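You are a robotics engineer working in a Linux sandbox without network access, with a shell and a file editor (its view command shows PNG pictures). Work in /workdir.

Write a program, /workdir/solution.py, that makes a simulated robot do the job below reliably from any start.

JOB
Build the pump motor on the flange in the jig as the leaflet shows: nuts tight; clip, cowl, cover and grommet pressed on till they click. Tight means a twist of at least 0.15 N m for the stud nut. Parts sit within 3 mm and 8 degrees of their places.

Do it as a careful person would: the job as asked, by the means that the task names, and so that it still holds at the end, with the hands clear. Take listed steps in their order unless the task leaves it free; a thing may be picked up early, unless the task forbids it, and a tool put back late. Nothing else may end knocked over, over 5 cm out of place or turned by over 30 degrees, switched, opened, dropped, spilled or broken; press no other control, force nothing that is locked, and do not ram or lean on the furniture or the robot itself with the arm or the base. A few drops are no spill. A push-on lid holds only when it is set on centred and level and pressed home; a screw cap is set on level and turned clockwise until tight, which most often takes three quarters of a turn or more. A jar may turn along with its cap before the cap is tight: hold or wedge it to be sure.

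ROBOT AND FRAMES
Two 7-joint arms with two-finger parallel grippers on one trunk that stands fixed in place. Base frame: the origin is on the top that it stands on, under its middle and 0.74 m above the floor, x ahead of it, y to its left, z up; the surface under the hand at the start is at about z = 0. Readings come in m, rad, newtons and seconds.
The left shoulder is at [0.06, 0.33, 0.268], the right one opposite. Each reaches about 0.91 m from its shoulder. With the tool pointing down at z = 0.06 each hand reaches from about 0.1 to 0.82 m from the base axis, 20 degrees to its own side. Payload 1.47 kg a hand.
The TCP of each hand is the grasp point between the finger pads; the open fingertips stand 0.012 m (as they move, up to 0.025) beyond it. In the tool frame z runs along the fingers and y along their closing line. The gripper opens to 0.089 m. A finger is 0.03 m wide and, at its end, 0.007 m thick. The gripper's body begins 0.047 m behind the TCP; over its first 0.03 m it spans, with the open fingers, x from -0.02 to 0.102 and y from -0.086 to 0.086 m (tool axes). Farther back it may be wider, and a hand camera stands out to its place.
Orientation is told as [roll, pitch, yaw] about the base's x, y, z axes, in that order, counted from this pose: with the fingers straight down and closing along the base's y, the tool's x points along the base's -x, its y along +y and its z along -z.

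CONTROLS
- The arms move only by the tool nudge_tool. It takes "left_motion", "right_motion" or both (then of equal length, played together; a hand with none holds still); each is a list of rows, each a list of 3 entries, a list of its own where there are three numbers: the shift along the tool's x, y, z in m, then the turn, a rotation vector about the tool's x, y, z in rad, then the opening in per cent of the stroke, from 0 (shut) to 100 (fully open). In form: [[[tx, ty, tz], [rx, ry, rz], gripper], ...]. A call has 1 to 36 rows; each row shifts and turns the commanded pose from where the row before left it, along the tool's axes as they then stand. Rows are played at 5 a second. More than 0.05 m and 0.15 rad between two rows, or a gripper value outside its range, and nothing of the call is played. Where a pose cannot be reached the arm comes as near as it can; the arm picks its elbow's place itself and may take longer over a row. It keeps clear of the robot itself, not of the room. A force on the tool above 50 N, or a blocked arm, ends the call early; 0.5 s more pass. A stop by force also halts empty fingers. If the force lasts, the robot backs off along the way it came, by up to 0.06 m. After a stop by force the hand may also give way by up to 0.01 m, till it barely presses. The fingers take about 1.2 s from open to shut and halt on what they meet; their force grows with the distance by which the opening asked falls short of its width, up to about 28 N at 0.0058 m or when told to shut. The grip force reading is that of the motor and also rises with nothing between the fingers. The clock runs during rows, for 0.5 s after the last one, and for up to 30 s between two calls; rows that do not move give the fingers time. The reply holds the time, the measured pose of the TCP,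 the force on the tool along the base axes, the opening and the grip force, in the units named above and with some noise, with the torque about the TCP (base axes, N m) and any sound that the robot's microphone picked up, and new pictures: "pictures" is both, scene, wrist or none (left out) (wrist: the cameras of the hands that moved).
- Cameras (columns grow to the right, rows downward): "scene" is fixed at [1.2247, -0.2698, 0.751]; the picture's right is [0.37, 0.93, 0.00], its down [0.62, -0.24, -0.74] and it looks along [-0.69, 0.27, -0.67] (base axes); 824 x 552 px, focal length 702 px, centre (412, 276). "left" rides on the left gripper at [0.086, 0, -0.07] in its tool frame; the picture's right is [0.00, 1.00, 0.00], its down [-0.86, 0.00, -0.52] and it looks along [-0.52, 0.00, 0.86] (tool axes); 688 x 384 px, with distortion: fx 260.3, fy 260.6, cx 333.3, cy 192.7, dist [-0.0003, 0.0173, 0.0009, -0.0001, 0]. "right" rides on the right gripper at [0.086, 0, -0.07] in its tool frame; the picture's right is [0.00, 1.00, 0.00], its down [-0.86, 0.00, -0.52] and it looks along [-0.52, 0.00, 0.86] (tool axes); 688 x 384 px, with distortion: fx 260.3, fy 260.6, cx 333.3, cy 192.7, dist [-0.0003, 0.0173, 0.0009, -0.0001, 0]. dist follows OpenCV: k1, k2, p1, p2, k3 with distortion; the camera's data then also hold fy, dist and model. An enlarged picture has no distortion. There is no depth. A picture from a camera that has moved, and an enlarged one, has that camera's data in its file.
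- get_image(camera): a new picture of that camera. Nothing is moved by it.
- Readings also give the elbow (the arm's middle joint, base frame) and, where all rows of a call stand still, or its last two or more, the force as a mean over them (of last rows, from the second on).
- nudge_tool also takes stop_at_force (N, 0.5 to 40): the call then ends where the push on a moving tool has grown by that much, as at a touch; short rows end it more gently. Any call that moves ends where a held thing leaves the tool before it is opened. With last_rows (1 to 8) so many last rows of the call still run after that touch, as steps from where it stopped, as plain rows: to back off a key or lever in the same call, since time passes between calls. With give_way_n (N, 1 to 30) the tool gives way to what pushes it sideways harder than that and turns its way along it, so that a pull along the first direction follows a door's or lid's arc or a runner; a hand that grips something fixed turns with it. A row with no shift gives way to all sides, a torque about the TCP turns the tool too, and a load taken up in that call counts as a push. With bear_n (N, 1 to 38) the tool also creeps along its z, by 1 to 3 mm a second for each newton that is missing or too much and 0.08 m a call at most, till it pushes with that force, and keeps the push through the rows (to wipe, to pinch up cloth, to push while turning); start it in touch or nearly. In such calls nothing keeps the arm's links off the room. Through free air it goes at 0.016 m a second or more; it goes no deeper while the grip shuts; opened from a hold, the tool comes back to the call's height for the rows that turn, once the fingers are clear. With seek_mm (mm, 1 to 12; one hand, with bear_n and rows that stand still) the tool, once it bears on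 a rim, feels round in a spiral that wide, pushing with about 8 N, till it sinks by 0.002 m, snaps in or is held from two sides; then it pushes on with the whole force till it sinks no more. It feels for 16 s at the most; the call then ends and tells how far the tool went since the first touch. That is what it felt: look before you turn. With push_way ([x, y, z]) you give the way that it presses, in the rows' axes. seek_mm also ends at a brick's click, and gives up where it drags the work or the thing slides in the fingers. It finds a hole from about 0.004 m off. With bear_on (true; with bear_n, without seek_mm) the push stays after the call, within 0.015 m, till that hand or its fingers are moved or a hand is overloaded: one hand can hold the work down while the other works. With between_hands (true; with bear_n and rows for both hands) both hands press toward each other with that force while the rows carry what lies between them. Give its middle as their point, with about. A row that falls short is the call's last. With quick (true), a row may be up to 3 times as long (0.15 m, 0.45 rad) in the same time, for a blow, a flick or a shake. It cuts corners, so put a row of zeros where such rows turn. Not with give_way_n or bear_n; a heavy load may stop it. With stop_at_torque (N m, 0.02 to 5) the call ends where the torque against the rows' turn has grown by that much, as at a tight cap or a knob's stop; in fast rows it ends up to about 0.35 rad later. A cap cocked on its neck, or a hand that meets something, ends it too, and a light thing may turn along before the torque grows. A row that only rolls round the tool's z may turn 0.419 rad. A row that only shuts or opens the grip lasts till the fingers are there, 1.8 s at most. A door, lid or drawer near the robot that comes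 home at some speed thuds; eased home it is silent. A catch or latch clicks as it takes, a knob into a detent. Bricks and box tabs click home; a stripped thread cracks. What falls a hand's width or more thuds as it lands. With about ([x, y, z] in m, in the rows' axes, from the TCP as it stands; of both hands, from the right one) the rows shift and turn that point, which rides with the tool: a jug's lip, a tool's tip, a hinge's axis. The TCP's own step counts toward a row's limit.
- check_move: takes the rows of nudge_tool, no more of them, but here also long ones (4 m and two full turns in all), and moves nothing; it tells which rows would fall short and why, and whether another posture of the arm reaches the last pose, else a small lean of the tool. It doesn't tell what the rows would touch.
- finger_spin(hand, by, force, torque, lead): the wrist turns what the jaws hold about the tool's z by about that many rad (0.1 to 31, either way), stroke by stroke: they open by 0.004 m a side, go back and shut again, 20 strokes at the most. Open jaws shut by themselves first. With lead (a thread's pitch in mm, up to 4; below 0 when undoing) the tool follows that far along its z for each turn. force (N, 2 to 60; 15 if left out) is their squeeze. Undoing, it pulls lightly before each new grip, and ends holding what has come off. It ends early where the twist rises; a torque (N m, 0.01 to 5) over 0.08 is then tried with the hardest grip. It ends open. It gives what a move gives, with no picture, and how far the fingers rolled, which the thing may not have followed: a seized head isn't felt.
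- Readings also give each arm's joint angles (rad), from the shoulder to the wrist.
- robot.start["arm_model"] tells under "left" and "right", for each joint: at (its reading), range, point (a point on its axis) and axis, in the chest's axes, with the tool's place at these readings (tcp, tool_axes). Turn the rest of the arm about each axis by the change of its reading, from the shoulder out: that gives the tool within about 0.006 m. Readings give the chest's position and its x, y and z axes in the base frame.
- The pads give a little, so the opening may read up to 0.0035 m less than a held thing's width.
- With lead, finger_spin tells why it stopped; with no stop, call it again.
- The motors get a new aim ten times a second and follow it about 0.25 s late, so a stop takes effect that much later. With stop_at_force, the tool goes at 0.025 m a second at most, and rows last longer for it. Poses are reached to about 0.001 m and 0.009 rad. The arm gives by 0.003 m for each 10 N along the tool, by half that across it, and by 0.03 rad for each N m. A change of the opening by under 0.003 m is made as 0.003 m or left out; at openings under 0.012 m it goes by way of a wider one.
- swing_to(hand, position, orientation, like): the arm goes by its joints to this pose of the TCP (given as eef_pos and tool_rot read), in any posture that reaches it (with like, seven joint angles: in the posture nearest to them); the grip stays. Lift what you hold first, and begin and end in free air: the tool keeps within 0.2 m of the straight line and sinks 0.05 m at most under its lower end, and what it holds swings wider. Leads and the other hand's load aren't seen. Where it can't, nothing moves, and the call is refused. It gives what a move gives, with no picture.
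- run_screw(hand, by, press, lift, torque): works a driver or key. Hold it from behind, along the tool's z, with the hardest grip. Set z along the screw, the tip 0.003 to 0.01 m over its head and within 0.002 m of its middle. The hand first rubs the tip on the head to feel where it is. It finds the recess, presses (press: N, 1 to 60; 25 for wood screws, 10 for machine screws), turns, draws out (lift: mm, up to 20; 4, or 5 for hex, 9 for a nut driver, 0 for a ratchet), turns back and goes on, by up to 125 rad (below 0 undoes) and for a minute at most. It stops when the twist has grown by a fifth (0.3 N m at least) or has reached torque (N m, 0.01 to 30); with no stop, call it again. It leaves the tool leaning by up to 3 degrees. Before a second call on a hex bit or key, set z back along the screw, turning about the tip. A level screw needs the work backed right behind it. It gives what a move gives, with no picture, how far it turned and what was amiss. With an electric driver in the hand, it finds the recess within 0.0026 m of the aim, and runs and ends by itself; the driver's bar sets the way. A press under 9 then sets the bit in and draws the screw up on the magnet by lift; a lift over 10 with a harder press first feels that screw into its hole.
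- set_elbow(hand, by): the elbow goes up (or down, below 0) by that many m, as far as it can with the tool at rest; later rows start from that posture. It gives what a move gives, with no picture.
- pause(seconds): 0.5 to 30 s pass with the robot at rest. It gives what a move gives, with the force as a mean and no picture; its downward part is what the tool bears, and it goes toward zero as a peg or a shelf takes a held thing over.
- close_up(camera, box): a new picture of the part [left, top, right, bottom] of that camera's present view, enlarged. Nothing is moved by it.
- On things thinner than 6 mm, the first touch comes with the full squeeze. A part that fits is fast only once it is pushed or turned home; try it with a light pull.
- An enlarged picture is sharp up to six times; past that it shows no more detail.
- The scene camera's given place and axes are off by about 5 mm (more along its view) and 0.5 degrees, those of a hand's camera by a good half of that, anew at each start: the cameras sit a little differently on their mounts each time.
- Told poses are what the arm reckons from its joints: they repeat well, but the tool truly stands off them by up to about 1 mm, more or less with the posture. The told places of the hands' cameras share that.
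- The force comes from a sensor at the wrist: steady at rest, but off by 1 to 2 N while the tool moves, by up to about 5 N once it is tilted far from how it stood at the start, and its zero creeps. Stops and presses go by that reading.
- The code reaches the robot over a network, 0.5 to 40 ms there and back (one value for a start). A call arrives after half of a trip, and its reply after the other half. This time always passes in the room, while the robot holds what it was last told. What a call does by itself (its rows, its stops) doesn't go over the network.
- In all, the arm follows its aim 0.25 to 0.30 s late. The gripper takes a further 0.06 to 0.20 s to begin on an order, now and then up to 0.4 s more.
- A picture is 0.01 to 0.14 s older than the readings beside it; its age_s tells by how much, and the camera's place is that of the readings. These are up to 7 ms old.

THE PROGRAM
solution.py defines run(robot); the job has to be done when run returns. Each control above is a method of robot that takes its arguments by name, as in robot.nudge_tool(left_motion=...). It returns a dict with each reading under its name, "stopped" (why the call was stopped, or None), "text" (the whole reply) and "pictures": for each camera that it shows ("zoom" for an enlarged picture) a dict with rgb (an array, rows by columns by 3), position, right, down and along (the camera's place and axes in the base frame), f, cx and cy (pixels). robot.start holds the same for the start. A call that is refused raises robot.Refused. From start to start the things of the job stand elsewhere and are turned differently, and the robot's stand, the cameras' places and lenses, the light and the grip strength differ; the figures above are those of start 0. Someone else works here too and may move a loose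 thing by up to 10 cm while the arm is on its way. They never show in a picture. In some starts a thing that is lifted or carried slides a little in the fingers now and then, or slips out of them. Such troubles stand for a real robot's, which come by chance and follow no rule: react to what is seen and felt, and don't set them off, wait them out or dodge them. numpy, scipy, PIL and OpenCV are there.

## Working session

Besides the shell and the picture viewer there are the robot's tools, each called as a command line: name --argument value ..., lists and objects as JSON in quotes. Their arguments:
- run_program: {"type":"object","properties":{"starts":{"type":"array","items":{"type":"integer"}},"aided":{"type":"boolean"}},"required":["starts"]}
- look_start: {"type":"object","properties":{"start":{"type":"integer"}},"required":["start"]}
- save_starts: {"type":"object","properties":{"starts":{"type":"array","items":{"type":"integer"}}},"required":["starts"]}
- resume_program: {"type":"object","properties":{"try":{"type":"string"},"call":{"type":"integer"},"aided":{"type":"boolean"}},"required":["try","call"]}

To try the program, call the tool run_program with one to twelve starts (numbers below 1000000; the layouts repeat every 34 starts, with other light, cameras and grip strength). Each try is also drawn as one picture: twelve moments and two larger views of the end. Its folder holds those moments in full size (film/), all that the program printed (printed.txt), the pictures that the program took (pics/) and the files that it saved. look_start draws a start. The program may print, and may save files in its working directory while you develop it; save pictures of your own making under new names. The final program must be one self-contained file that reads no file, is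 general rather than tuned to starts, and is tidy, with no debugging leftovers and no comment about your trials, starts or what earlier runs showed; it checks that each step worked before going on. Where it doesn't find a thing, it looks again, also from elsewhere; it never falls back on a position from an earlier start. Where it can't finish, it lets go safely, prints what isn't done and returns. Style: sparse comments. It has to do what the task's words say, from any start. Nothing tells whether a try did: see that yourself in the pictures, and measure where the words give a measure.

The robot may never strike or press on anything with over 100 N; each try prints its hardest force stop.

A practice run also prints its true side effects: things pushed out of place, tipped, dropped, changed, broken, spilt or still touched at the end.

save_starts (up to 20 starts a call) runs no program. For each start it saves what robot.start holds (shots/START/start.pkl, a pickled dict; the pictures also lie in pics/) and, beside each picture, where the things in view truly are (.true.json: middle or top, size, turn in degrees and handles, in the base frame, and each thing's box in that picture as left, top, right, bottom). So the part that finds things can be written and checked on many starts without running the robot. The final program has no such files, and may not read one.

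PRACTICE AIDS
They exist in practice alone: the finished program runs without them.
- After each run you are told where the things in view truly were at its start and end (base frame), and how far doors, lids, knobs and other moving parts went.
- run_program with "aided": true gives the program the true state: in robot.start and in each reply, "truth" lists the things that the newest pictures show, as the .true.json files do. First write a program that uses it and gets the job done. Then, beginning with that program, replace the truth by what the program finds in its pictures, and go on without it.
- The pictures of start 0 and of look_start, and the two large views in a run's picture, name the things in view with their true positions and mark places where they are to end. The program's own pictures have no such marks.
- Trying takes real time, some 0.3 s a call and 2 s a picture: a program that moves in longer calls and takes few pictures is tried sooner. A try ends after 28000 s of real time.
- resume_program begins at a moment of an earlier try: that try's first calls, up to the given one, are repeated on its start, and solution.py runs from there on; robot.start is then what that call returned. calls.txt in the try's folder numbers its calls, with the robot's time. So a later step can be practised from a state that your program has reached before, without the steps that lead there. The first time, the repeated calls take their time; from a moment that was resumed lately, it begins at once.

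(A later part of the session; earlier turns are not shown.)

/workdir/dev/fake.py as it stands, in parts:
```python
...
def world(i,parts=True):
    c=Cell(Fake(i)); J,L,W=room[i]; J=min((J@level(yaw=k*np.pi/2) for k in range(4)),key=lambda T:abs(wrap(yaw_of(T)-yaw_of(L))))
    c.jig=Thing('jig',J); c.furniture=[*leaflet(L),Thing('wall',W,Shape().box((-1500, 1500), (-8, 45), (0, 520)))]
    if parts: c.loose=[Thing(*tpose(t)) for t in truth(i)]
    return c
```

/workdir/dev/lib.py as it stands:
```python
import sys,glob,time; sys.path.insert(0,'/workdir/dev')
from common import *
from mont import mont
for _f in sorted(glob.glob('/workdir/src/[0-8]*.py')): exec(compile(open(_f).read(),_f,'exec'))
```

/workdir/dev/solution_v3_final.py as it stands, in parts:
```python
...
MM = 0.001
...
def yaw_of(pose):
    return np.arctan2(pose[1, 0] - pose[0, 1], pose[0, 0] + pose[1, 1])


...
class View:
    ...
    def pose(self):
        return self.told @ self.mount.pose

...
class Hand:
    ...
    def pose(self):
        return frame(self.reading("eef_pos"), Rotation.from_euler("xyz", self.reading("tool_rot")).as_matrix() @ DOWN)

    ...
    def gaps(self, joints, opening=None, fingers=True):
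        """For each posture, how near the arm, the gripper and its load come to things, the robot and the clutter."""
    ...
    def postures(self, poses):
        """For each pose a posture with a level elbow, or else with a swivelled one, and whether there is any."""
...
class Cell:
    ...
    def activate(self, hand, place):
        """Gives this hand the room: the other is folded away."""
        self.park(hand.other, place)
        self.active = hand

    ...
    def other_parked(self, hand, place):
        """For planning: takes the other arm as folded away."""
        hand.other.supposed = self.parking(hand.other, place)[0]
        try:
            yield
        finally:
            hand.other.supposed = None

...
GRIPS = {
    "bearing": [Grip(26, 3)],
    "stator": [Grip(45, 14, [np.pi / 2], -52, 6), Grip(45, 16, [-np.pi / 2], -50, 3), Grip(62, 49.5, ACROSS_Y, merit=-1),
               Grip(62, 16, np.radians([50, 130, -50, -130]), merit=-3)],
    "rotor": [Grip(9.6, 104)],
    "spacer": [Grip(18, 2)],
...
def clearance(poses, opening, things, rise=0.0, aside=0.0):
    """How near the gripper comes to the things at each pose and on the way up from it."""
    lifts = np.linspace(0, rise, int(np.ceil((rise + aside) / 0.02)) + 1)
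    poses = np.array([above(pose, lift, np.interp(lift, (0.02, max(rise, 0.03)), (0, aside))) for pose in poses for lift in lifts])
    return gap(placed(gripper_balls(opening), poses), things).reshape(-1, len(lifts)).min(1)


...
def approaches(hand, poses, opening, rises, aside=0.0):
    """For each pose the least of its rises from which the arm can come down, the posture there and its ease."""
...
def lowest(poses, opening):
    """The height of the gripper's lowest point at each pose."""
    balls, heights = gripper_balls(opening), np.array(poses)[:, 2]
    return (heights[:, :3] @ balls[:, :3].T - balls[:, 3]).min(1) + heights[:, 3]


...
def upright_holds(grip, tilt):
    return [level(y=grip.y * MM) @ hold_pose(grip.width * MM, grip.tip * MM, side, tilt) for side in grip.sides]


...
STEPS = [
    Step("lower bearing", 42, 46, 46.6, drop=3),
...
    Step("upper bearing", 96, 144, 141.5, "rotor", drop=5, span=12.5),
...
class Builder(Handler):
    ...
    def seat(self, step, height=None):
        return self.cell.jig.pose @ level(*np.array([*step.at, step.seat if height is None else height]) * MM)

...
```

```bash
cd /workdir; cat dev/fake.py; cat > dev/t15.py <<'E'
from fake import *
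c=world(31); b=Builder(c)
for h in c.hands: h.calibrated=True
c.activate(c.hands[0],c.jig.place); c.activate(c.hands[1],c.jig.place)
for st in STEPS[:5]:
    p=[p for p in c.loose if p.name==st.name][0]; c.loose.remove(p); p.pose=b.seat(st); c.built.append(p)
p=[p for p in c.loose if p.name=='shield'][0]; print(p.place,np.degrees(yaw_of(p.pose)),c.clutter,c.furniture[1].place)
g=GRIPS['shield'][0]; w=g.width*MM
for h in c.hands:
  with c.other_parked(h,p.place):
    for tilt in (0.26,0.52,0.78,0.95,1.1):
        poses=p.pose@np.array(upright_holds(g,tilt)); low,good=h.postures(poses)
        s=clearance(poses,w+.001,[p]); s2=clearance(poses,w+.012,[p],.06)
        room=h.gaps(low,w+.012,fingers=False)
        least=max(c.clutter,p.top)+.02-lowest(poses,w+.012)
        r=[approaches(h,poses,w+.012,least[:,None]+(0,.03,.07,.12),a)[0] for a in (0,.06)]
        print(h.side,tilt,[(i,round(s[i]/MM,1).item(),round(s2[i]/MM,1).item(),int(room[i].argmin()),round(room[i].min()/MM),bool(np.isfinite(r[0][i])),bool(np.isfinite(r[1][i]))) for i in np.nonzero(good)[0].tolist()])
E
cd dev && python3 t15.py
```

```text
import lib; from lib import *
from t3 import tpose
import os
lib._out[0]=open(os.devnull,'w')
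room=pickle.load(open('/workdir/dev/room.pkl','rb'))
class Fake:
    class Refused(Exception): pass
    def __init__(s,i): s.start=start(i); s.r=dict(s.start,text='',stopped=None); s.arms={k:Arm(s.start,k) for k in ('left','right')}; s.n=0
    def put(s,h,q):
        T=s.arms[h].poses(q)[0]; s.r=dict(s.r); s.r[h+'_joint angles']=list(q); s.r[h+'_eef_pos']=T[:3,3]; s.r[h+'_tool_rot']=Rotation.from_matrix(T[:3,:3]@DOWN).as_euler('xyz'); return s.r
    def swing_to(s,hand,position,orientation,like): s.n+=1; return s.put(hand,np.array(like))
    def nudge_tool(s,left_motion=None,right_motion=None,**k):
        h='left' if left_motion else 'right'; q=np.array(s.r[h+'_joint angles']); T=s.arms[h].poses(q)[0]
        for t,r,g in left_motion or right_motion:
            T=stepped(T,np.r_[t,r]); q=s.arms[h].solve(T[None],q)[0][0]; s.r[h+'_opening']=g/100*STROKE
        return s.put(h,q)
def world(i,parts=True):
    c=Cell(Fake(i)); J,L,W=room[i]; J=min((J@level(yaw=k*np.pi/2) for k in range(4)),key=lambda T:abs(wrap(yaw_of(T)-yaw_of(L))))
    c.jig=Thing('jig',J); c.furniture=[*leaflet(L),Thing('wall',W,Shape().box((-1500, 1500), (-8, 45), (0, 520)))]
    if parts: c.loose=[Thing(*tpose(t)) for t in truth(i)]
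    return cTraceback (most recent call last):
  File "/workdir/dev/t15.py", line 2, in <module>
    c=world(31); b=Builder(c)
  File "/workdir/dev/fake.py", line 18, in world
    c=Cell(Fake(i)); J,L,W=room[i]; J=min((J@level(yaw=k*np.pi/2) for k in range(4)),key=lambda T:abs(wrap(yaw_of(T)-yaw_of(L))))
                           ~~~~^^^
KeyError: 31
```

```bash
cd /workdir; md5sum solution.py dev/solution_v3_final.py; wc -l solution.py src/*.py; cat dev/t15.py; cat dev/fake.py
```

```text
4c3a5e3611a916a076bf8be7c9203d04  solution.py
4c3a5e3611a916a076bf8be7c9203d04  dev/solution_v3_final.py
  2408 solution.py
    18 src/05_dev.py
   241 src/10_geom.py
   157 src/20_shapes.py
   136 src/30_arm.py
   299 src/40_views.py
   106 src/45_edges.py
   107 src/47_lying.py
   287 src/50_hand.py
   320 src/60_cell.py
   215 src/70_grips.py
   545 src/80_job.py
    25 src/90_run.py
  4864 total
from fake import *
c=world(31); b=Builder(c)
for h in c.hands: h.calibrated=True
c.activate(c.hands[0],c.jig.place); c.activate(c.hands[1],c.jig.place)
for st in STEPS[:5]:
    p=[p for p in c.loose if p.name==st.name][0]; c.loose.remove(p); p.pose=b.seat(st); c.built.append(p)
p=[p for p in c.loose if p.name=='shield'][0]; print(p.place,np.degrees(yaw_of(p.pose)),c.clutter,c.furniture[1].place)
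g=GRIPS['shield'][0]; w=g.width*MM
for h in c.hands:
  with c.other_parked(h,p.place):
    for tilt in (0.26,0.52,0.78,0.95,1.1):
        poses=p.pose@np.array(upright_holds(g,tilt)); low,good=h.postures(poses)
        s=clearance(poses,w+.001,[p]); s2=clearance(poses,w+.012,[p],.06)
        room=h.gaps(low,w+.012,fingers=False)
        least=max(c.clutter,p.top)+.02-lowest(poses,w+.012)
        r=[approaches(h,poses,w+.012,least[:,None]+(0,.03,.07,.12),a)[0] for a in (0,.06)]
        print(h.side,tilt,[(i,round(s[i]/MM,1).item(),round(s2[i]/MM,1).item(),int(room[i].argmin()),round(room[i].min()/MM),bool(np.isfinite(r[0][i])),bool(np.isfinite(r[1][i]))) for i in np.nonzero(good)[0].tolist()])
import lib; from lib import *
from t3 import tpose
import os
lib._out[0]=open(os.devnull,'w')
room=pickle.load(open('/workdir/dev/room.pkl','rb'))
class Fake:
    class Refused(Exception): pass
    def __init__(s,i): s.start=start(i); s.r=dict(s.start,text='',stopped=None); s.arms={k:Arm(s.start,k) for k in ('left','right')}; s.n=0
    def put(s,h,q):
        T=s.arms[h].poses(q)[0]; s.r=dict(s.r); s.r[h+'_joint angles']=list(q); s.r[h+'_eef_pos']=T[:3,3]; s.r[h+'_tool_rot']=Rotation.from_matrix(T[:3,:3]@DOWN).as_euler('xyz'); return s.r
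    def swing_to(s,hand,position,orientation,like): s.n+=1; return s.put(hand,np.array(like))
    def nudge_tool(s,left_motion=None,right_motion=None,**k):
        h='left' if left_motion else 'right'; q=np.array(s.r[h+'_joint angles']); T=s.arms[h].poses(q)[0]
        for t,r,g in left_motion or right_motion:
            T=stepped(T,np.r_[t,r]); q=s.arms[h].solve(T[None],q)[0][0]; s.r[h+'_opening']=g/100*STROKE
        return s.put(h,q)
def world(i,parts=True):
    c=Cell(Fake(i)); J,L,W=room[i]; J=min((J@level(yaw=k*np.pi/2) for k in range(4)),key=lambda T:abs(wrap(yaw_of(T)-yaw_of(L))))
    c.jig=Thing('jig',J); c.furniture=[*leaflet(L),Thing('wall',W,Shape().box((-1500, 1500), (-8, 45), (0, 520)))]
    if parts: c.loose=[Thing(*tpose(t)) for t in truth(i)]
    return c
```

```bash
cd /workdir; cat src/70_grips.py
```

```text
# ---------------------------------------------------------------- choosing grips

TILTS = (0, 0.26, -0.26, 0.52, -0.5, 0.78, 0.95)
ACROSS_X, ACROSS_Y = np.array([0.5, 1.5]) * np.pi, np.array([0, 1]) * np.pi


@dataclass
class Grip:
    """The part's width there, the fingertips' height over its foot, their place along its y and the opening asked, in mm."""
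    width: float
    tip: float
    sides: tuple = tuple(ALL_ROUND)
    y: float = 0
    merit: float = 0
    shut: float = 0


GRIPS = {
    "bearing": [Grip(26, 3)],
    "stator": [Grip(45, 14, [np.pi / 2], -52, 6), Grip(45, 16, [-np.pi / 2], -50, 3), Grip(62, 49.5, ACROSS_Y, merit=-1),
               Grip(62, 16, np.radians([50, 130, -50, -130]), merit=-3)],
    "rotor": [Grip(9.6, 104)],
    "spacer": [Grip(18, 2)],
    "shield": [Grip(54.4, 12.8)],
    "nut": [Grip(22.2, 9)],
    "seal": [Grip(20, 2, shut=16.5)],
    "fan": [Grip(48.5, 1.8)],
    "clip": [Grip(18, 3)],
    "cowl": [Grip(60, 20)],
    "capacitor": [Grip(20.5, 24)],
    "connector": [Grip(14, 22, ACROSS_X), Grip(20, 20, ACROSS_Y)],
    "cover": [Grip(51.2, 5, ACROSS_X), Grip(33, 5, ACROSS_Y)],
    "grommet": [Grip(18, 6.5)],
}
# For parts that lie anyhow; the height is that at which the pads meet them.
WAISTS = {name: [replace(grip, tip=SHAPES[name].height / 2 / MM) for grip in grips] for name, grips in GRIPS.items()} | {
    "stator": [Grip(62, 30), Grip(62, 14, merit=-1), Grip(62, 48, merit=-1)],
    "rotor": [Grip(32.4, 59), Grip(9.6, 96, merit=-3)],
    "shield": [Grip(60, 9)],
    "nut": [Grip(22.2, 9), Grip(22.2, 7, merit=-1)],
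}


def hold_pose(width, tip, yaw, tilt):
    """The tool's pose in a part's frame, with the pads' lowest point at the height tip."""
    axes = tool_pose((0, 0, 0), yaw, tilt)[:3, :3]
    corner, touch = (axes @ (-0.011 * share, 0, fingertip(width) - 0.005) for share in (np.sign(tilt), np.clip(tilt / 0.45, -1, 1)))
    return frame((-touch[0], -touch[1], tip + 0.005 - corner[2]), axes)


def above(pose, rise, aside=0.0):
    """The pose raised, and drawn aside the way the tool leans."""
    return shifted(pose, rise * UP - aside * pose[:3, 2] * (1, 1, 0))


def clearance(poses, opening, things, rise=0.0, aside=0.0):
    """How near the gripper comes to the things at each pose and on the way up from it."""
    lifts = np.linspace(0, rise, int(np.ceil((rise + aside) / 0.02)) + 1)
    poses = np.array([above(pose, lift, np.interp(lift, (0.02, max(rise, 0.03)), (0, aside))) for pose in poses for lift in lifts])
    return gap(placed(gripper_balls(opening), poses), things).reshape(-1, len(lifts)).min(1)


@dataclass
class Reach:
    """A way for a hand to get at a part, or to put one down."""
    hand: Hand
    hold: np.ndarray
    grip: Grip
    opening: float
    pose: np.ndarray
    rise: float
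    joints: np.ndarray
    merit: float
    aside: float = 0


def best(options):
    return max(options, key=lambda option: option.merit, default=None)


def approaches(hand, poses, opening, rises, aside=0.0):
    """For each pose the least of its rises from which the arm can come down, the posture there and its ease."""
    poses, rises = np.array(poses), np.broadcast_to(rises, (len(poses), np.shape(rises)[-1]))
    low, good = hand.postures(poses)
    good[good] = hand.room(low[good], opening, fingers=False) > 0.004
    chosen, joints = np.full(len(poses), np.nan), low.copy()
    for rise in rises.T:
        left = np.nonzero(good & np.isnan(chosen))[0]
        if len(left):
            high, reached = hand.arm.solve(np.array([above(poses[i], rise[i], aside) for i in left]), low[left])
            fine = reached & (np.abs(high - low[left]).max(1) < 1) & (hand.room(high, opening) > 0.012)
            for share in (0.33, 0.67):
                fine[fine] = hand.room((low[left] * share + high * (1 - share))[fine], opening, fingers=False) > 0.004
            chosen[left[fine]], joints[left[fine]] = rise[left[fine]], high[fine]
    return chosen, joints, np.minimum(np.minimum(hand.arm.slack(low), hand.arm.slack(joints)), 0.4)


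def lowest(poses, opening):
    """The height of the gripper's lowest point at each pose."""
    balls, heights = gripper_balls(opening), np.array(poses)[:, 2]
    return (heights[:, :3] @ balls[:, :3].T - balls[:, 3]).min(1) + heights[:, 3]


def pick_options(cell, hand, part, grip, holds):
    """Those of the holds with which the hand can take the part where it is."""
    others, width, poses = cell.everything(part), grip.width * MM, part.pose @ np.array(holds)
    untried, options = clearance(poses, width + 0.001, [part]) > -0.0002, []
    for pose in hand.failed:
        untried &= (norm(poses[:, :3, 3] - pose[:3, 3]) > 0.012) | (norm(turn_vector(poses[:, :3, :3] @ pose[:3, :3].T)) > 0.45)
    for spare, aside in ((0.012, 0), (0.006, 0), (0.006, 0.06)):
        if aside and options:
            break
        least = max(cell.clutter, part.top) + 0.02 - lowest(poses, width + spare)
        rises, joints, ease = approaches(hand, poses, width + spare, least[:, None] + (0, 0.03, 0.07, 0.12), aside)
        for i in np.nonzero(untried & np.isfinite(rises))[0]:
            free = clearance(poses[[i]], width + spare, others, rises[i], aside)[0]
            if free > spare / 6 and clearance(poses[[i]], width + spare, [part], rises[i], aside)[0] > 0.0015:
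                seen = in_sight(hand, [above(poses[i], 0.03)], part.middle, others)[0]
                merit = min(free, 0.012) / 0.006 + 2 * ease[i] + 3 * seen - 8 * (rises[i] - least[i]) + 100 * spare + grip.merit
                options.append(Reach(hand, holds[i], grip, width + spare, poses[i], rises[i], joints[i], merit, aside))
                untried[i] = False
    return options


def upright_holds(grip, tilt):
    return [level(y=grip.y * MM) @ hold_pose(grip.width * MM, grip.tip * MM, side, tilt) for side in grip.sides]


def resting(part, holds, width):
    """For each hold, the tool's pose over a spot where it lets the part go as upright as it can, and how far from upright that is."""
    hull = part.shape.hull
    foot = np.abs(hull[hull[:, 2] < 0.0005, :2]).max(0).min()
    sway = 0.6 * np.arctan2(foot, part.shape.height / 2)
    axes = holds[:, :3, 1] * np.where((np.cross(UP, holds[:, :3, 2]) * holds[:, :3, 1]).sum(1) < 0, -1, 1)[:, None]
    poses, leans = holds.copy(), np.full(len(holds), np.inf)
    for lean in (np.pi, 2.3, np.pi / 2, 1.35, sway, sway / 2, 0):
        swings = Rotation.from_rotvec(lean * axes).as_matrix()
        trial = holds.copy()
        trial[:, :3] = swings @ holds[:, :3]
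        trial[:, 2, 3] -= (swings[:, 2] @ hull.T).min(1)
        drop = np.maximum(0.0008 - lowest(trial, width), 0)
        trial[:, 2, 3] += drop
        cost = lean + 30 * drop + 100 * np.maximum(drop - 0.003, 0)
        fine = (drop < (0.003 if lean < 1 else 0.007)) & (trial[:, 2, 2] < -0.4) & (cost < leans)
        poses[fine], leans[fine] = trial[fine], cost[fine]
    return poses, leans


def any_holds(part, grip):
    """Holds round the part's waist that suit the way it lies, with their merits: the more upright they can set it down, the better."""
    width = grip.width * MM
    uphill = 0 if part.name in PERIODS else heading(part.pose[2, :3])
    aims = np.array([tool_pose((0, 0, grip.tip * MM), side + uphill, tilt)
                     for side in grip.sides for tilt in np.arange(-24, 24) * np.pi / 24])
    slopes = (part.pose @ aims)[:, 2]
    aims = aims[(slopes[:, 2] < -0.42) & (np.abs(slopes[:, 1]) < 0.45)]
    offsets = grid((-0.009, -0.004, 0, 0.004, 0.009), (-0.0015, 0.0005, 0.003, 0.006, 0.012))
    holds = (aims[:, None] @ np.array([frame((x, 0, deep - fingertip(width))) for x, deep in offsets])).reshape(-1, 4, 4)
    poses, (rests, leans) = part.pose @ holds, resting(part, holds, width)
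    merits = np.tile(np.minimum(60 * offsets[:, 1], 1000 * offsets[:, 1] - 2.8) - 80 * np.abs(offsets[:, 0]), len(aims))
    merits += grip.merit - 4 * leans + 1.2 * (-poses[:, 2, 2] - rests[:, 2, 2]) - 2 * np.abs(poses[:, 2, 1])
    merits[lowest(poses, width) < 0.001] = -np.inf
    return holds[np.isfinite(merits)], merits[np.isfinite(merits)]


def free_spots(cell, hand, part):
    """Places on the bench with room all round and within easy reach, the best first."""
    spots = grid(np.arange(0.2, 0.66, 0.025), np.arange(-0.325, 0.33, 0.025), (0,))
    spots = spots[cell.before_wall(spots)]
    free = np.min([thing.distance(spots + 0.01 * UP) for thing in cell.everything(part)], 0) - part.size
    stretch = np.abs(norm((spots - hand.arm.shoulder)[:, :2]) - 0.45)
    merit = np.minimum(free, 0.07) / 0.015 - norm((spots - part.place)[:, :2]) / 0.15 - (stretch / 0.12) ** 2
    chosen = []
    for spot in spots[free > 0.02][np.argsort(-merit[free > 0.02])]:
        if len(chosen) < 8 and all(norm(spot - other) > 0.06 for other in chosen):
            chosen.append(spot)
    return chosen


def rest_option(cell, hand, part, grip, hold):
    """A way to set the part, held so, down on a free spot."""
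    others, opening = cell.everything(part), grip.width * MM + 0.012
    rests, leans = resting(part, hold[None], grip.width * MM)
    for spot in free_spots(cell, hand, part) if np.isfinite(leans[0]) else []:
        poses = np.array([level(*spot, yaw) @ rests[0] for yaw in ALL_ROUND[::2]])
        rises, joints, ease = approaches(hand, poses, opening, cell.clutter + np.array([0.02, 0.05, 0.1]))
        options = []
        for i in np.nonzero(np.isfinite(rises))[0]:
            free = clearance(poses[[i]], opening, others, rises[i])[0]
            if free > 0.006:
                merit = min(free, 0.03) / 0.015 + 4 * ease[i] - 0.5 * np.abs(joints[i] - hand.joints).max()
                options.append(Reach(hand, hold, grip, opening, poses[i], rises[i], joints[i], merit))
        if options:
            return best(options)
    return None


def shift_option(cell, part):
    """A way to take a part, however it lies, and to set it down on a free spot."""
    batches = []
    for grip in WAISTS[part.name]:
        holds, merits = any_holds(part, grip)
        for rank in np.unique(np.floor(merits)):
            chosen = cell.chance.permutation(np.nonzero(np.floor(merits) == rank)[0])[:200]
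            batches.append((rank, grip, holds[chosen]))
    if part.stands:
        batches += [(99 - i, grip, upright_holds(grip, tilt)) for i, tilt in enumerate(TILTS) for grip in GRIPS[part.name]]
    for _, grip, holds in sorted(batches, key=first, reverse=True):
        for hand in cell.ready():
            with cell.other_parked(hand, part.place):
                options = sorted(pick_options(cell, hand, part, grip, holds), key=lambda option: -option.merit)
                for option in options[:4]:
                    if rest_option(cell, hand, part, grip, option.hold):
                        return option
    return None
```

```bash
cd /workdir; cat src/80_job.py src/90_run.py
```

```text
# ---------------------------------------------------------------- handling parts

WEIGHTS = {"stator": 6.6, "rotor": 3.3, "shield": 1.4}


class Handler:
    """Takes parts up, keeps an eye on them and sets them down."""

    def __init__(self, cell):
        self.cell, self.taken = cell, None

    def approach(self, reach, part):
        """Brings the open fingers round the part, looking at it twice on the way."""
        cell, hand = self.cell, reach.hand
        for search, sure in ((0.007, 0.85 * SURE), (0.003, 0.55 * SURE)):
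            if not cell.confirm(hand, part, search, sure):
                raise Trouble(f"the {part.name} is not where it was")
            pose = part.pose @ reach.hold
            hand.move(shifted(pose, (part.top + 0.008 - lowest([pose], reach.opening)[0]) * UP))
        hand.move(pose, stop_at_force=8)

    def take(self, reach, part):
        cell, hand, grip = self.cell, reach.hand, reach.grip
        cell.activate(hand, part.place)
        self.withdraw(hand)
        hand.grip(min(reach.opening, hand.asked))
        hand.travel(reach.joints)
        hand.grip(reach.opening)
        try:
            self.approach(reach, part)
            hand.zero()
            hand.grip(grip.shut * MM)
            if not max(grip.width - 4, grip.shut + 0.5) < hand.opening / MM < grip.width + 2.5:
                raise Trouble(f"the fingers missed the {part.name}")
        except Trouble:
            hand.failed.append(reach.pose)
            cell.forget(part)
            hand.grip(reach.opening)
            raise
        hand.held, hand.hold, hand.width = part, inverse(hand.pose) @ part.pose, hand.opening
        self.taken = replace(reach, pose=hand.pose)
        self.measure(hand, [part.pose], freedom(1, 0.1, 0.01, 2) if part.stands else freedom(1.5, 1, 4, 4))
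        self.lift(hand)
        if reach.aside:
            hand.move(above(reach.pose, reach.rise, reach.aside), step=0.015)
        self.regard(hand)
        self.withdraw(hand)

    def lift(self, hand):
        """Lifts the part a little. One that pulls the work along is set straight for a second try, and then left there."""
        part = hand.held
        if part.bottom < 0.004:
            hand.rise(0.012, 0.003)
            return hand.rise(0.008)
        axis = part.pose[:3, 2] * np.sign(part.pose[2, 2])
        straight = centred(part.name, part.middle, turn(np.cross(axis, UP)) @ part.pose[:3, :3]).pose @ inverse(hand.hold)
        for start in [hand.pose, straight][:1 + (axis[2] > 0.85)]:
            hand.play(line(hand.aim, start, 0.003), stop_at_force=12)
            for _ in range(4):
                hand.rise(0.005, 0.003)
                if -hand.load[2] > WEIGHTS.get(part.name, 0.5) + 2.5:
                    hand.move(start, step=0.003)
                    break
            else:
                return None
        self.let_go(hand, self.taken.opening)
        self.cell.forget(part)
        raise Trouble(f"the {part.name} is stuck")

    def measure(self, hand, poses, leeway):
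        """Sees how the part sits in the hand; the first of the poses is left only for a clearly better one."""
        part, things = hand.held, self.cell.standing()
        view, trials = self.cell.look_at(hand, part, 0.008), [Thing(part.name, pose) for pose in poses]
        support, seen = fit(trials[0], [view], leeway, 0.003, things), trials[0]
        if support < 0.62:
            scores = [support] + [fit(trial, [view], leeway, 0.003, things) - 0.08 for trial in trials[1:]]
            support, seen = max(scores), trials[np.argmax(scores)]
        note("held", view, seen, support, things)  # DEV
        say("  held", part.name, round(support, 2), trials.index(seen), (seen.place - part.place) @ hand.pose[:3, :3] / MM, np.degrees(turn_vector(seen.pose[:3, :3] @ part.pose[:3, :3].T) @ hand.pose[:3, :3]))  # DEV
        if support > 0.42:
            part.pose, hand.hold = seen.pose, inverse(hand.pose) @ seen.pose

    def regard(self, hand):
        """Measures whether the lifted part has slid or swung in the fingers, and objects if it has gone too far."""
        part, pads = hand.held, frame((0, 0, fingertip(hand.width) - 0.004))
        slid = [shifted(part.pose, -slide * UP) for slide in (0, 0.003, 0.006, 0.009, 0.012)]
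        swung = [hand.pose @ pads @ frame(axes=turn((0, angle, 0))) @ inverse(pads) @ hand.hold
                 for angle in np.outer((0.1, 0.2, 0.35, 0.5), (1, -1)).ravel()]
        self.measure(hand, slid + swung, freedom(0.35 + 20 * norm(hand.hold[:3, 3] - pads[:3, 3]), 1, 1.2, 1))
        off = inverse(pads) @ hand.hold @ self.taken.hold @ pads
        say("  slide", norm(off[:3, 3]) / MM, "swing", np.degrees(lean_of(self.taken.hold @ hand.hold)))  # DEV
        if norm(off[:3, 3]) > 0.006 or lean_of(self.taken.hold @ hand.hold) > 0.09:
            raise Trouble(f"the {part.name} has shifted in the fingers")

    def let_go(self, hand, opening):
        part, hand.held = hand.held, None
        hand.play([hand.aim] * 2, min(hand.width + RELEASE, opening))
        if opening > hand.asked + 0.003:
            hand.grip(opening)
        hand.rise(max(part.top + 0.008 - lowest([hand.pose], opening)[0], 0.003), 0.012)

    def withdraw(self, hand):
        """Rises straight up, clear of all that stands near."""
        near = [thing.top for thing in self.cell.standing()
                if norm((thing.middle - hand.pose[:3, 3])[:2]) < min(thing.shape.radius, 0.06) + 0.03]
        bottom = min(lowest([hand.pose], hand.opening)[0], hand.held.bottom if hand.held else 1)
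        rise = max([self.cell.clutter, *near]) + 0.018 - bottom
        if rise > 0.003:
            hand.rise(rise, 0.015)

    def set_down(self, hand):
        """Puts the held part on a free spot, as upright as can be, or else back where it was."""
        cell, part = self.cell, hand.held
        reach = rest_option(cell, hand, part, self.taken.grip, inverse(hand.hold)) or self.taken
        say("set down", part.name, reach.pose[:3, 3] / MM, "lean", np.degrees(lean_of(reach.pose @ hand.hold)), "back" if reach is self.taken else "", loud=True)  # DEV
        hand.travel(reach.joints)
        hand.move(shifted(reach.pose, 0.022 * UP), step=0.02)
        if hand.touch(reach.pose, 4, 0.003) and hand.pose[2, 3] > reach.pose[2, 3] + 0.002:
            hand.press(7, reach.pose[2, 3] + 0.001)
            hand.ease()
        self.let_go(hand, reach.opening)
        if lean_of(part.pose) < 0.5 and part.bottom < 0.005:
            part.pose = level(*part.place[:2], 0, yaw_of(part.pose))
        else:
            cell.forget(part)
        self.withdraw(hand)

    def shift(self, part):
        """Stands a part where a hand can take it to the jig, or else takes a neighbour out of its way."""
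        cell = self.cell
        others = [other for other in cell.loose if other is not part and other.name in GRIPS]
        for each in [part, *sorted((other for other in others if other.distance(part.middle[None])[0] < 0.07),
                                   key=lambda other: norm(other.middle - part.middle))]:
            if reach := shift_option(cell, each):
                say("shift", each.name, reach.hand.side, "tilt", np.degrees(np.pi - lean_of(reach.pose)), reach.grip.width, reach.grip.tip, loud=True)  # DEV
                self.take(reach, each)
                return self.set_down(reach.hand)
        cell.forget(part)
        cell.forgive()
        raise Trouble(f"no hand can get at the {part.name}")

    def clear_hand(self):
        """Leaves the working hand empty and in free air."""
        hand = self.cell.active
        hand.ease()
        self.withdraw(hand)
        if hand.held:
            self.set_down(hand)


# ---------------------------------------------------------------- the job

PITCH = 1.0
THREAD = 5.9
TIGHT = 0.25


@dataclass
class Step:
    """seat, entry, snug: the foot's height (mm) when home, where it meets its mate, and where it can no longer go astray.
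    drop: how far (mm) it may fall into place. span: the opening (mm) for pressing on it. push, firm: N while held, and after."""
    label: str
    seat: float
    entry: float
    snug: float
    on: str = "jig"
    at: tuple = (0, 0)
    clicks: bool = False
    tight: bool = True
    drop: int = 0
    span: float = 0
    push: float = 12
    firm: float = 42

    @property
    def name(self):
        return self.label.split()[-1]

    @property
    def turns(self):
        """The turns about its own axis that leave the part as it was."""
        return np.arange(0, 6.28, PERIODS[self.name]) if self.name in PERIODS else ALL_ROUND


STEPS = [
    Step("lower bearing", 42, 46, 46.6, drop=3),
    Step("stator", 42, 99.5, 44, span=55, push=5, firm=2),
    Step("rotor", 12, 102, 40, "stator", firm=30),
    Step("upper bearing", 96, 144, 141.5, "rotor", drop=5, span=12.5),
    Step("spacer", 104, 144, 141.5, "rotor", drop=2, span=12.5, firm=30),
    Step("shield", 96, 144, 103, span=20),
    Step("first nut", 108, 123.5, 121, at=STUDS[0], tight=False, push=5),
    Step("second nut", 108, 123.5, 121, at=STUDS[1], push=5),
    # Tightened alone, the first nut would lever the shield up.
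    Step("tightening of the first nut", 108, 123.5, 121, at=STUDS[0], push=5),
    Step("third nut", 108, 123.5, 121, at=STUDS[2], push=5),
    Step("seal", 116, 144, 141.5, "rotor", drop=1, span=12.5),
    Step("fan", 124, 144, 141.5, "rotor", drop=1, span=12.5, firm=30),
    Step("clip", 136.7, 144, 141.5, "rotor", clicks=True),
    Step("cowl", 108, 149, 112, clicks=True),
    Step("connector", 62.2, 90, 87.5, "stator", (12.1, BOX_Y), drop=14, firm=15),
    Step("capacitor", 63.3, 90, 87.5, "stator", (-9.4, BOX_Y), drop=14, firm=15),
    Step("cover", 86, 90, 88.8, "stator", (0, BOX_Y), clicks=True),
    Step("grommet", 106, 111, 109.3, "cover", (0, BOX_Y), clicks=True),
]


class Builder(Handler):
    def __init__(self, cell):
        super().__init__(cell)
        self.done, self.began, self.tries = [], 0, 0

    def seat(self, step, height=None):
        return self.cell.jig.pose @ level(*np.array([*step.at, step.seat if height is None else height]) * MM)

    def height(self, part):
        return (part.place[2] - self.cell.jig.place[2]) / MM

    def mate(self, step):
        return next(thing for thing in [*self.cell.built, self.cell.jig] if thing.name == step.on)

    def mouth(self, step):
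        """Where the part meets its mate, in the mate's frame."""
        mate = self.mate(step)
        return np.array([*(step.at if mate.name in ("jig", "stator") else (0, 0)), step.entry - self.height(mate)]) * MM

    def in_way(self, step, part):
        """Whether the part is on its seat or needs only a push to get there."""
        off = inverse(self.seat(step)) @ part.pose
        straight = lean_of(off) < 0.2 and (part.name not in PERIODS or abs(wrap(yaw_of(off), PERIODS[part.name])) < 0.1)
        highest = np.clip(step.entry - 1, step.snug, step.snug + 3)
        return straight and norm(off[:2, 3]) < 0.0025 and step.seat - 3 < self.height(part) < highest

    # ------------------------------------------------------------ planning

    def seat_options(self, hand, step, part, holds, opening, drops):
        """Ways to come straight down to these poses in the frame of the seated part."""
        cell = self.cell
        things = cell.everything(part)
        least = max(step.entry * MM, *(thing.top for thing in [cell.jig, *cell.built])) + 0.022 - step.seat * MM
        poses = [self.seat(step) @ hold for hold in holds]
        rises, joints, ease = approaches(hand, poses, opening, least + np.array([0, 0.015, 0.03]))
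        options = []
        for i in np.nonzero(np.isfinite(rises))[0]:
            lifted = [shifted(poses[i], drop * MM * UP) for drop in range(drops + 1)]
            frees = clearance(lifted, opening, things)
            drop = np.argmax(frees > 0.0006)
            free = clearance([shifted(lifted[drop], 0.004 * UP)], opening, things, rises[i] - 0.004)[0]
            if min(frees[drop], free) > 0.0006:
                target = self.seat(step, min(step.entry, step.seat + 50) + 6)[:3, 3]
                seen = in_sight(hand, [shifted(poses[i], (step.entry - step.seat + 22) * MM * UP)], target, things)[0]
                merit = min(free, 0.006) / 0.002 + 4 * ease[i] + 2 * seen - 0.4 * drop
                options.append(Reach(hand, holds[i], None, opening, poses[i], rises[i], joints[i], merit))
        return options

    def place_option(self, hand, step, part, grip, hold):
        holds = [level(yaw=yaw) @ hold for yaw in step.turns]
        options = self.seat_options(hand, step, part, holds, grip.width * MM + RELEASE, step.drop)
        for option in options:
            option.merit -= 0.2 * np.abs(option.joints - hand.joints).max()
        return best(options)

    def plans(self, hand, step, part, grip, tilt):
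        """Ways to take the part that also let the same hand put it in."""
        places, period = {}, PERIODS.get(part.name, np.pi / 12)
        for option in pick_options(self.cell, hand, part, grip, upright_holds(grip, tilt)):
            side = round(wrap(heading(option.hold[:2, 1]) + 0.01, period), 2)
            if side not in places:
                places[side] = self.place_option(hand, step, part, grip, option.hold)
            if places[side]:
                option.merit += places[side].merit + 1.5 * (hand is self.cell.active) - 0.1 * np.abs(option.joints - hand.joints).max()
                yield option

    def plan(self, step, part):
        for tilt in TILTS[:4]:
            plans = []
            for hand in self.cell.ready():
                with self.cell.other_parked(hand, part.place):
                    plans += [plan for grip in GRIPS[part.name] if grip.merit >= 0
                              for plan in self.plans(hand, step, part, grip, tilt)]
            if plans:
                return best(plans)
        return None

    # ------------------------------------------------------------ putting a part in

    def bring(self, reach, hover):
        """Carries the part low to beside the work, and only there lifts it over."""
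        hand, over, centre = reach.hand, shifted(reach.pose, reach.rise * UP), self.cell.jig.place * (1, 1, 0)
        climb, sides = over[2, 3] - hand.pose[2, 3], heading(hand.pose[:3, 3] - centre) + np.array([0, 0.6, -0.6, 1.2, -1.2])
        for side, out in grid(sides, (0.14, 0.18)) if climb > 0.03 else []:
            corner = frame(centre + (out * np.cos(side), out * np.sin(side), over[2, 3]), over[:3, :3])
            stop = shifted(corner, -climb * UP)
            joints, good = hand.arm.solve(np.array([stop, *line(stop, corner), *line(corner, over)]), reach.joints)
            smooth = good.all() and hand.arm.slack(joints).min() > 0.25 and np.abs(np.diff(joints, axis=0)).max() < 0.5
            if smooth and hand.room(joints).min() > 0.012:
                hand.travel(joints[0])
                return hand.move(corner, over, over, hover, step=0.025)
< truncated lines 299-317 >
                mate.pose = trial.pose if support > 0.45 else mate.pose
                note("mate", view, trial, support, screens)  # DEV
                say("  mate", mate.name, support, carry(inverse(cell.jig.pose) @ mate.pose, [(0, 0, 0), mouth]).ravel() / MM, np.degrees(yaw_of(inverse(cell.jig.pose) @ mate.pose)))  # DEV
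        self.regard(hand)

    def line_up(self, step, height):
        """The part's pose at this height, in line with its mate as that truly stands."""
        mate, pose = self.mate(step), self.seat(step, height)
        off = (carry(mate.pose, self.mouth(step)) - pose[:3, 3]) * (1, 1, 0)
        share = np.clip((height - 50) / (step.entry - 50), 0, 1) if "rotor" in (mate.name, step.name) else 1
        return shifted(pose, off * share) @ level(yaw=yaw_of(inverse(pose) @ mate.pose) if mate.name == "stator" else 0)

    def lower(self, hand, step, spin):
        """Feels for the way in and eases the part down, as far as the fingers have room."""
        cell, part, height = self.cell, hand.held, step.entry
        for attempt in range(9):
            spread, twist = 0.0009 * np.ceil((attempt - 1) / 4), 0.012 * (attempt > 0) * (-1) ** attempt * (part.name in PERIODS)
            probe = level(spread * np.cos(1.7 * attempt), spread * np.sin(1.7 * attempt), 0, twist) @ spin @ inverse(hand.hold)
            heights = step.seat + np.arange(step.drop + 5)
            poses = [self.line_up(step, each) @ probe for each in heights]
            free = clearance(poses, hand.width + RELEASE, cell.standing()) > 0.0003
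            lowest_free = np.argmax(free) if free.any() else step.drop
            hand.move(self.line_up(step, min(height, step.entry) + 3) @ probe, step=0.01)
            if hand.touch(poses[lowest_free], 5) and self.height(part) > heights[lowest_free] + 1:
                hand.press(step.push, poses[lowest_free][2, 3] + 0.0007)
                hand.ease()
                if step.on == "stator" and step.at[1] and self.height(part) > step.entry - 1:
                    hand.seek(10)
            height = self.height(part)
            say("  lowered", attempt, carry(inverse(cell.jig.pose), part.place) / MM, "release", heights[lowest_free])  # DEV
            inside = height < step.entry - 2.5
            if height < max(step.snug, heights[lowest_free] + 1.5) or cell.clicked(self.began) or inside and attempt > 1:
                return
            hand.rise(0.003)
            if not inside:
                self.regard(hand)
        raise Trouble(f"the {part.name} does not go in")

    def insert(self, hand, step):
        """Brings the held part onto its seat, or into the way to it, and lets it go."""
        cell, part = self.cell, hand.held
        reach = self.place_option(hand, replace(step, drop=step.drop + 2), part, self.taken.grip, inverse(hand.hold))
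        if not reach:
            raise Trouble(f"the {part.name} cannot be put in as it is held")
        spin = reach.hold @ hand.hold
        say("insert", step.name, "camera", np.degrees(heading((inverse(cell.jig.pose) @ reach.pose)[:2, 0])), "merit", reach.merit)  # DEV
        self.bring(reach, self.line_up(step, step.entry + 22) @ reach.hold)
        self.sight(hand, step)
        try:
            self.lower(hand, step, spin)
            self.let_go(hand, reach.opening)
        except Trouble:
            if part not in cell.lost or not self.in_way(step, part):
                raise
            cell.loose.append(cell.lost.pop())
        part.pose = self.line_up(step, self.height(part))

    # ------------------------------------------------------------ pressing and screwing

    def come_over(self, hand, step, part, opening, tip):
        """Stands the hand upright over the seat and tells its pose with the fingertips at that height on the seated part."""
        self.withdraw(hand)
        holds = [tool_pose((0, 0, tip + fingertip(opening)), yaw) for yaw in ALL_ROUND]
        options = self.seat_options(hand, step, part, holds, opening, 4)
        for option in options:
            option.merit -= 0.7 * np.abs(option.joints - hand.joints).max()
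        reach = best(options)
        if not reach:
            self.cell.activate(hand.other if hand.other.calibrated else hand, part.place)
            raise Trouble(f"the {hand.side} hand cannot get over the {step.name}")
        hand.grip(opening)
        hand.travel(reach.joints)
        return shifted(reach.pose, (self.line_up(step, step.entry) - self.seat(step, step.entry))[:3, 3])

    def press_home(self, hand, step, part):
        """Presses the part down with the fingertips; tells whether it sits at its depth and, if it is to click, has clicked."""
        cell, again, height = self.cell, step in self.done, self.height(part)
        home = self.come_over(hand, step, part, step.span * MM, part.shape.height)
        # A part that stuck on its way may have slid up in the fingers.
        stuck = height > step.seat + step.drop + 3
        highest = home[2, 3] + (max(height, step.snug if stuck else step.seat) - step.seat + 3.5) * MM
        hand.move(shifted(home, (highest + 0.003 - home[2, 3]) * UP), step=0.02)
        if not hand.touch(shifted(home, -0.008 * UP), 4) or not home[2, 3] - 0.0035 < hand.pose[2, 3] < highest:
            say("  felt", step.name, (hand.pose[2, 3] - home[2, 3]) / MM + step.seat, loud=True)  # DEV
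            return False
        touched = hand.pose[2, 3]  # DEV
        if step.clicks and not cell.clicked(self.began):
            for _ in range(1 + again):
                hand.press(step.firm, home[2, 3] - 0.004, steady=True)
        else:
            hand.press(step.firm, home[2, 3] + 0.001, steady=True)
            hand.press(min(hand.load[2] + 8, step.firm), home[2, 3] - 0.004, steady=True)
        over = (hand.pose[2, 3] - home[2, 3]) / MM
        say("  pressed", step.name, (touched - home[2, 3]) / MM + step.seat, "->", over + step.seat, "of", step.seat, "force", hand.load[2], cell.sounds[self.began:], loud=True)  # DEV
        hand.ease()
        part.pose = self.line_up(step, step.seat)
        if step.clicks and not cell.clicked(self.began):
            return -2.2 < over < (2.2 if again else 0.9) and (again or self.tries > 1)
        return -3.4 < over < 2.2

    def gauge(self, hand, step, part):
        """Sees how high a nut stands on its stud; the height counted from its turns is finer, and is kept if it agrees."""
        view = self.cell.look(hand, self.seat(step, step.seat + 12)[:3, 3], 0.028)
        trials = [Thing("nut", self.seat(step, height)) for height in np.arange(step.seat - 1, step.entry, 2)]
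        scores = [fit(trial, [view], freedom(0.4, 2, 0.1, 0.01), 0, self.cell.standing(part)) for trial in trials]
        seen = trials[np.argmax(scores)]
        note("gauge", view, seen, max(scores), self.cell.standing(part))  # DEV
        say("  gauge", max(scores), carry(inverse(self.cell.jig.pose), seen.place) / MM, "was", self.height(part))  # DEV
        if max(scores) > 0.42 and abs(self.height(seen) - self.height(part)) > 1.9:
            part.pose = seen.pose

    def screw(self, hand, step, part):
        """Runs a nut down to just above the shield, or till it is tight; tells whether it got there."""
        home, tight = self.come_over(hand, step, part, 0.033, 0.009), False
        hand.move(shifted(home, 0.024 * UP), step=0.02)
        if abs(self.height(part) - step.seat - THREAD) < 3:
            part.pose = self.seat(step, step.seat + THREAD)
        for _ in range(8):
            self.gauge(hand, step, part)
            left = self.height(part) - step.seat
            if tight and abs(left) < 2.6 or not step.tight and left < 1:
                return True
            hand.move(tool_pose(home[:3, 3] + max(left, 0) * MM * UP, heading(hand.pose[:2, 0])), stop_at_force=8)
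            hand.grip(0)
            if hand.opening < 0.018:
                break
            rolled, tight = hand.spin(31 if step.tight else min(31, 2 * np.pi * (left - 0.7) / PITCH), TIGHT, PITCH)
            part.pose = self.seat(step, step.seat + max(left - PITCH * rolled / (2 * np.pi), 0))
            if hand.opening < 0.025:
                hand.grip(0.033)
        hand.grip(0.033)
        return False

    # ------------------------------------------------------------ working through the leaflet

    def find_again(self, step, part):
        """Looks for a lost part. One lost near its seat is looked for there first, and the hands keep clear of where it may stand."""
        cell, heights = self.cell, np.arange(step.seat, step.entry + 1, 3)
        hints = [self.seat(step, height) @ level(yaw=yaw) for height in heights for yaw in step.turns[:1 + (part.name in PERIODS)]]
        middle = carry(self.seat(step, heights[:8].mean()), part.shape.extent.mean(0))
        near = part.name == step.name and norm((part.middle - middle)[:2]) < 0.09 and part.bottom > 0.004
        highest = min(step.entry, step.seat + 50) + part.shape.height / MM
        cell.doubts = [Thing(part.name, self.seat(step, 0), Shape().tube(part.size / MM, 0, 0, highest))] * bool(near)
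        for _ in range(2):
            if near and cell.examine(part.name, middle, 0.03, hints) or cell.hunt(part.name, part.middle):
                break
        cell.doubts = []

    def choose(self, step):
        """The part to go on with: one that is on the work comes first."""
        cell = self.cell
        while cell.lost:
            self.find_again(step, cell.lost.pop())
        for _ in range(2):
            if parts := [part for part in cell.loose if part.name == step.name]:
                return min(parts, key=lambda part: (not self.in_way(step, part), part.bottom < 0.004, not part.stands,
                                                    norm(part.place - cell.jig.place)))
            cell.hunt(step.name)
        return next((part for part in cell.loose if part.name == step.name), None)

    def advance(self, step, part):
        """Does what comes next for the part; tells whether the step is done."""
        cell, inside = self.cell, self.in_way(step, part)
        self.tries += inside
        if not inside or self.tries % 3 == 0 and not cell.clicked(self.began):
            reach = part.stands and self.plan(step, part)
            if not reach:
                self.shift(part)
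                return False
            say("take", step.name, reach.hand.side, "tilt", np.degrees(np.pi - lean_of(reach.pose)), reach.grip.width, reach.merit, reach.rise)  # DEV
            self.take(reach, part)
            self.insert(reach.hand, step)
            self.tries = 1
        if not (self.screw if step.name == "nut" else self.press_home)(cell.active, step, part):
            cell.forget(part)
            raise Trouble(f"the {step.name} is not home")
        cell.loose.remove(part)
        cell.built.append(part)
        return True

    def do(self, step):
        cell, trouble = self.cell, f"the {step.name} cannot be brought to the jig"
        self.began, self.tries = len(cell.sounds), 0
        cell.forgive()
        for part in [part for part in cell.built if part.name == step.name and self.in_way(step, part)]:
            cell.built.remove(part)
            cell.loose.append(part)
        for _ in range(20):
            try:
                self.clear_hand()
                part = self.choose(step)
                if not part:
                    trouble = f"the {step.name} is nowhere to be seen"
                    break
                if self.advance(step, part):
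                    return
            except (Trouble, cell.robot.Refused, np.linalg.LinAlgError) as error:
                trouble = error
                say("TROUBLE", trouble, loud=True)  # DEV
        raise Trouble(trouble)

    def secure(self, heard):
        """After the sound of a catch coming undone, presses again on those that are still in reach."""
        for _ in range(3):
            if "pop" in self.cell.sounds[heard:]:
                heard = len(self.cell.sounds)
                for step in {step.at: step for step in self.done if step.clicks}.values():
                    self.do(step)

    def build(self):
        for step in STEPS[len(self.done):]:
            save_state(self)  # DEV
            heard = len(self.cell.sounds)
            self.do(step)
            self.done.append(step)
            self.secure(heard)

    def leave(self):
        """Lets go of what is held, on whatever is below if there is no better place, and takes the hands away."""
        cell, hand = self.cell, self.cell.active
        for _ in range(2):
            with suppress(Trouble, cell.robot.Refused):
                self.clear_hand()
        with suppress(Trouble, cell.robot.Refused):
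            if hand.held:
                hand.touch(shifted(hand.pose, -hand.held.bottom * UP), 4, 0.005)
                self.let_go(hand, hand.width + RELEASE)
            cell.park(hand, cell.jig.place)
def save_state(b):  # DEV
    cell = b.cell; index = len(b.done)  # DEV
    _pickle.dump(dict(index=index, n=_n[0], jig=cell.jig.pose, furniture=(cell.furniture[1].pose, cell.furniture[2].pose), loose=[(t.name, t.pose) for t in cell.loose], built=[(t.name, t.pose) for t in cell.built], scene=vars(cell.scene), hands=[(vars(h.mount), h.camera, h.asked, h.aim) for h in cell.hands], active=cell.active.side, start={k: v for k, v in cell.robot.start.items()}), open("state%02d.pkl" % index, "wb")); say("STATE", index, "call", _n[0], "t", cell.readings["time_s"])  # DEV
def load_state(robot):  # DEV
    d = _pickle.load(open("/workdir/dev/resume.pkl", "rb")); now = robot.start; robot.start = d["start"]; cell = Cell(robot); cell.readings = now; _n[0] = 0  # DEV
    cell.jig = Thing("jig", d["jig"]); cell.furniture = [*leaflet(d["furniture"][0]), Thing("wall", d["furniture"][1], Shape().box((-1500, 1500), (-8, 45), (0, 520)))]  # DEV
    cell.loose, cell.built = ([Thing(*t) for t in d[k]] for k in ("loose", "built")); vars(cell.scene).update(d["scene"]); _n[0] = d["n"]  # DEV
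    for h, (m, h.camera, h.asked, h.aim) in zip(cell.hands, d["hands"]): vars(h.mount).update(m); h.calibrated = True; cell.active = h if h.side == d["active"] else cell.active  # DEV
    b = Builder(cell); b.done = STEPS[:d["index"]]  # DEV
    return b  # DEV
def run(robot):
    resumed = robot.start["time_s"] > 0 and load_state(robot)  # DEV
    builder = Builder(Cell(robot))
    if resumed: builder = resumed; builder.cell.get_to_know = lambda: None  # DEV
    try:
        builder.cell.get_to_know()
        builder.build()
        print("The pump motor is built.")
    except Exception as trouble:
        if not isinstance(trouble, (Trouble, robot.Refused)): raise  # DEV
        left = [step.label for step in STEPS if step not in builder.done] or ["pressing the catches home again"]
        print(f"Stopped: {trouble}. Not done: {', '.join(left)}.")
    if builder.cell.active:
        builder.leave()
    say("END", builder.cell.readings["time_s"], loud=True)  # DEV
```

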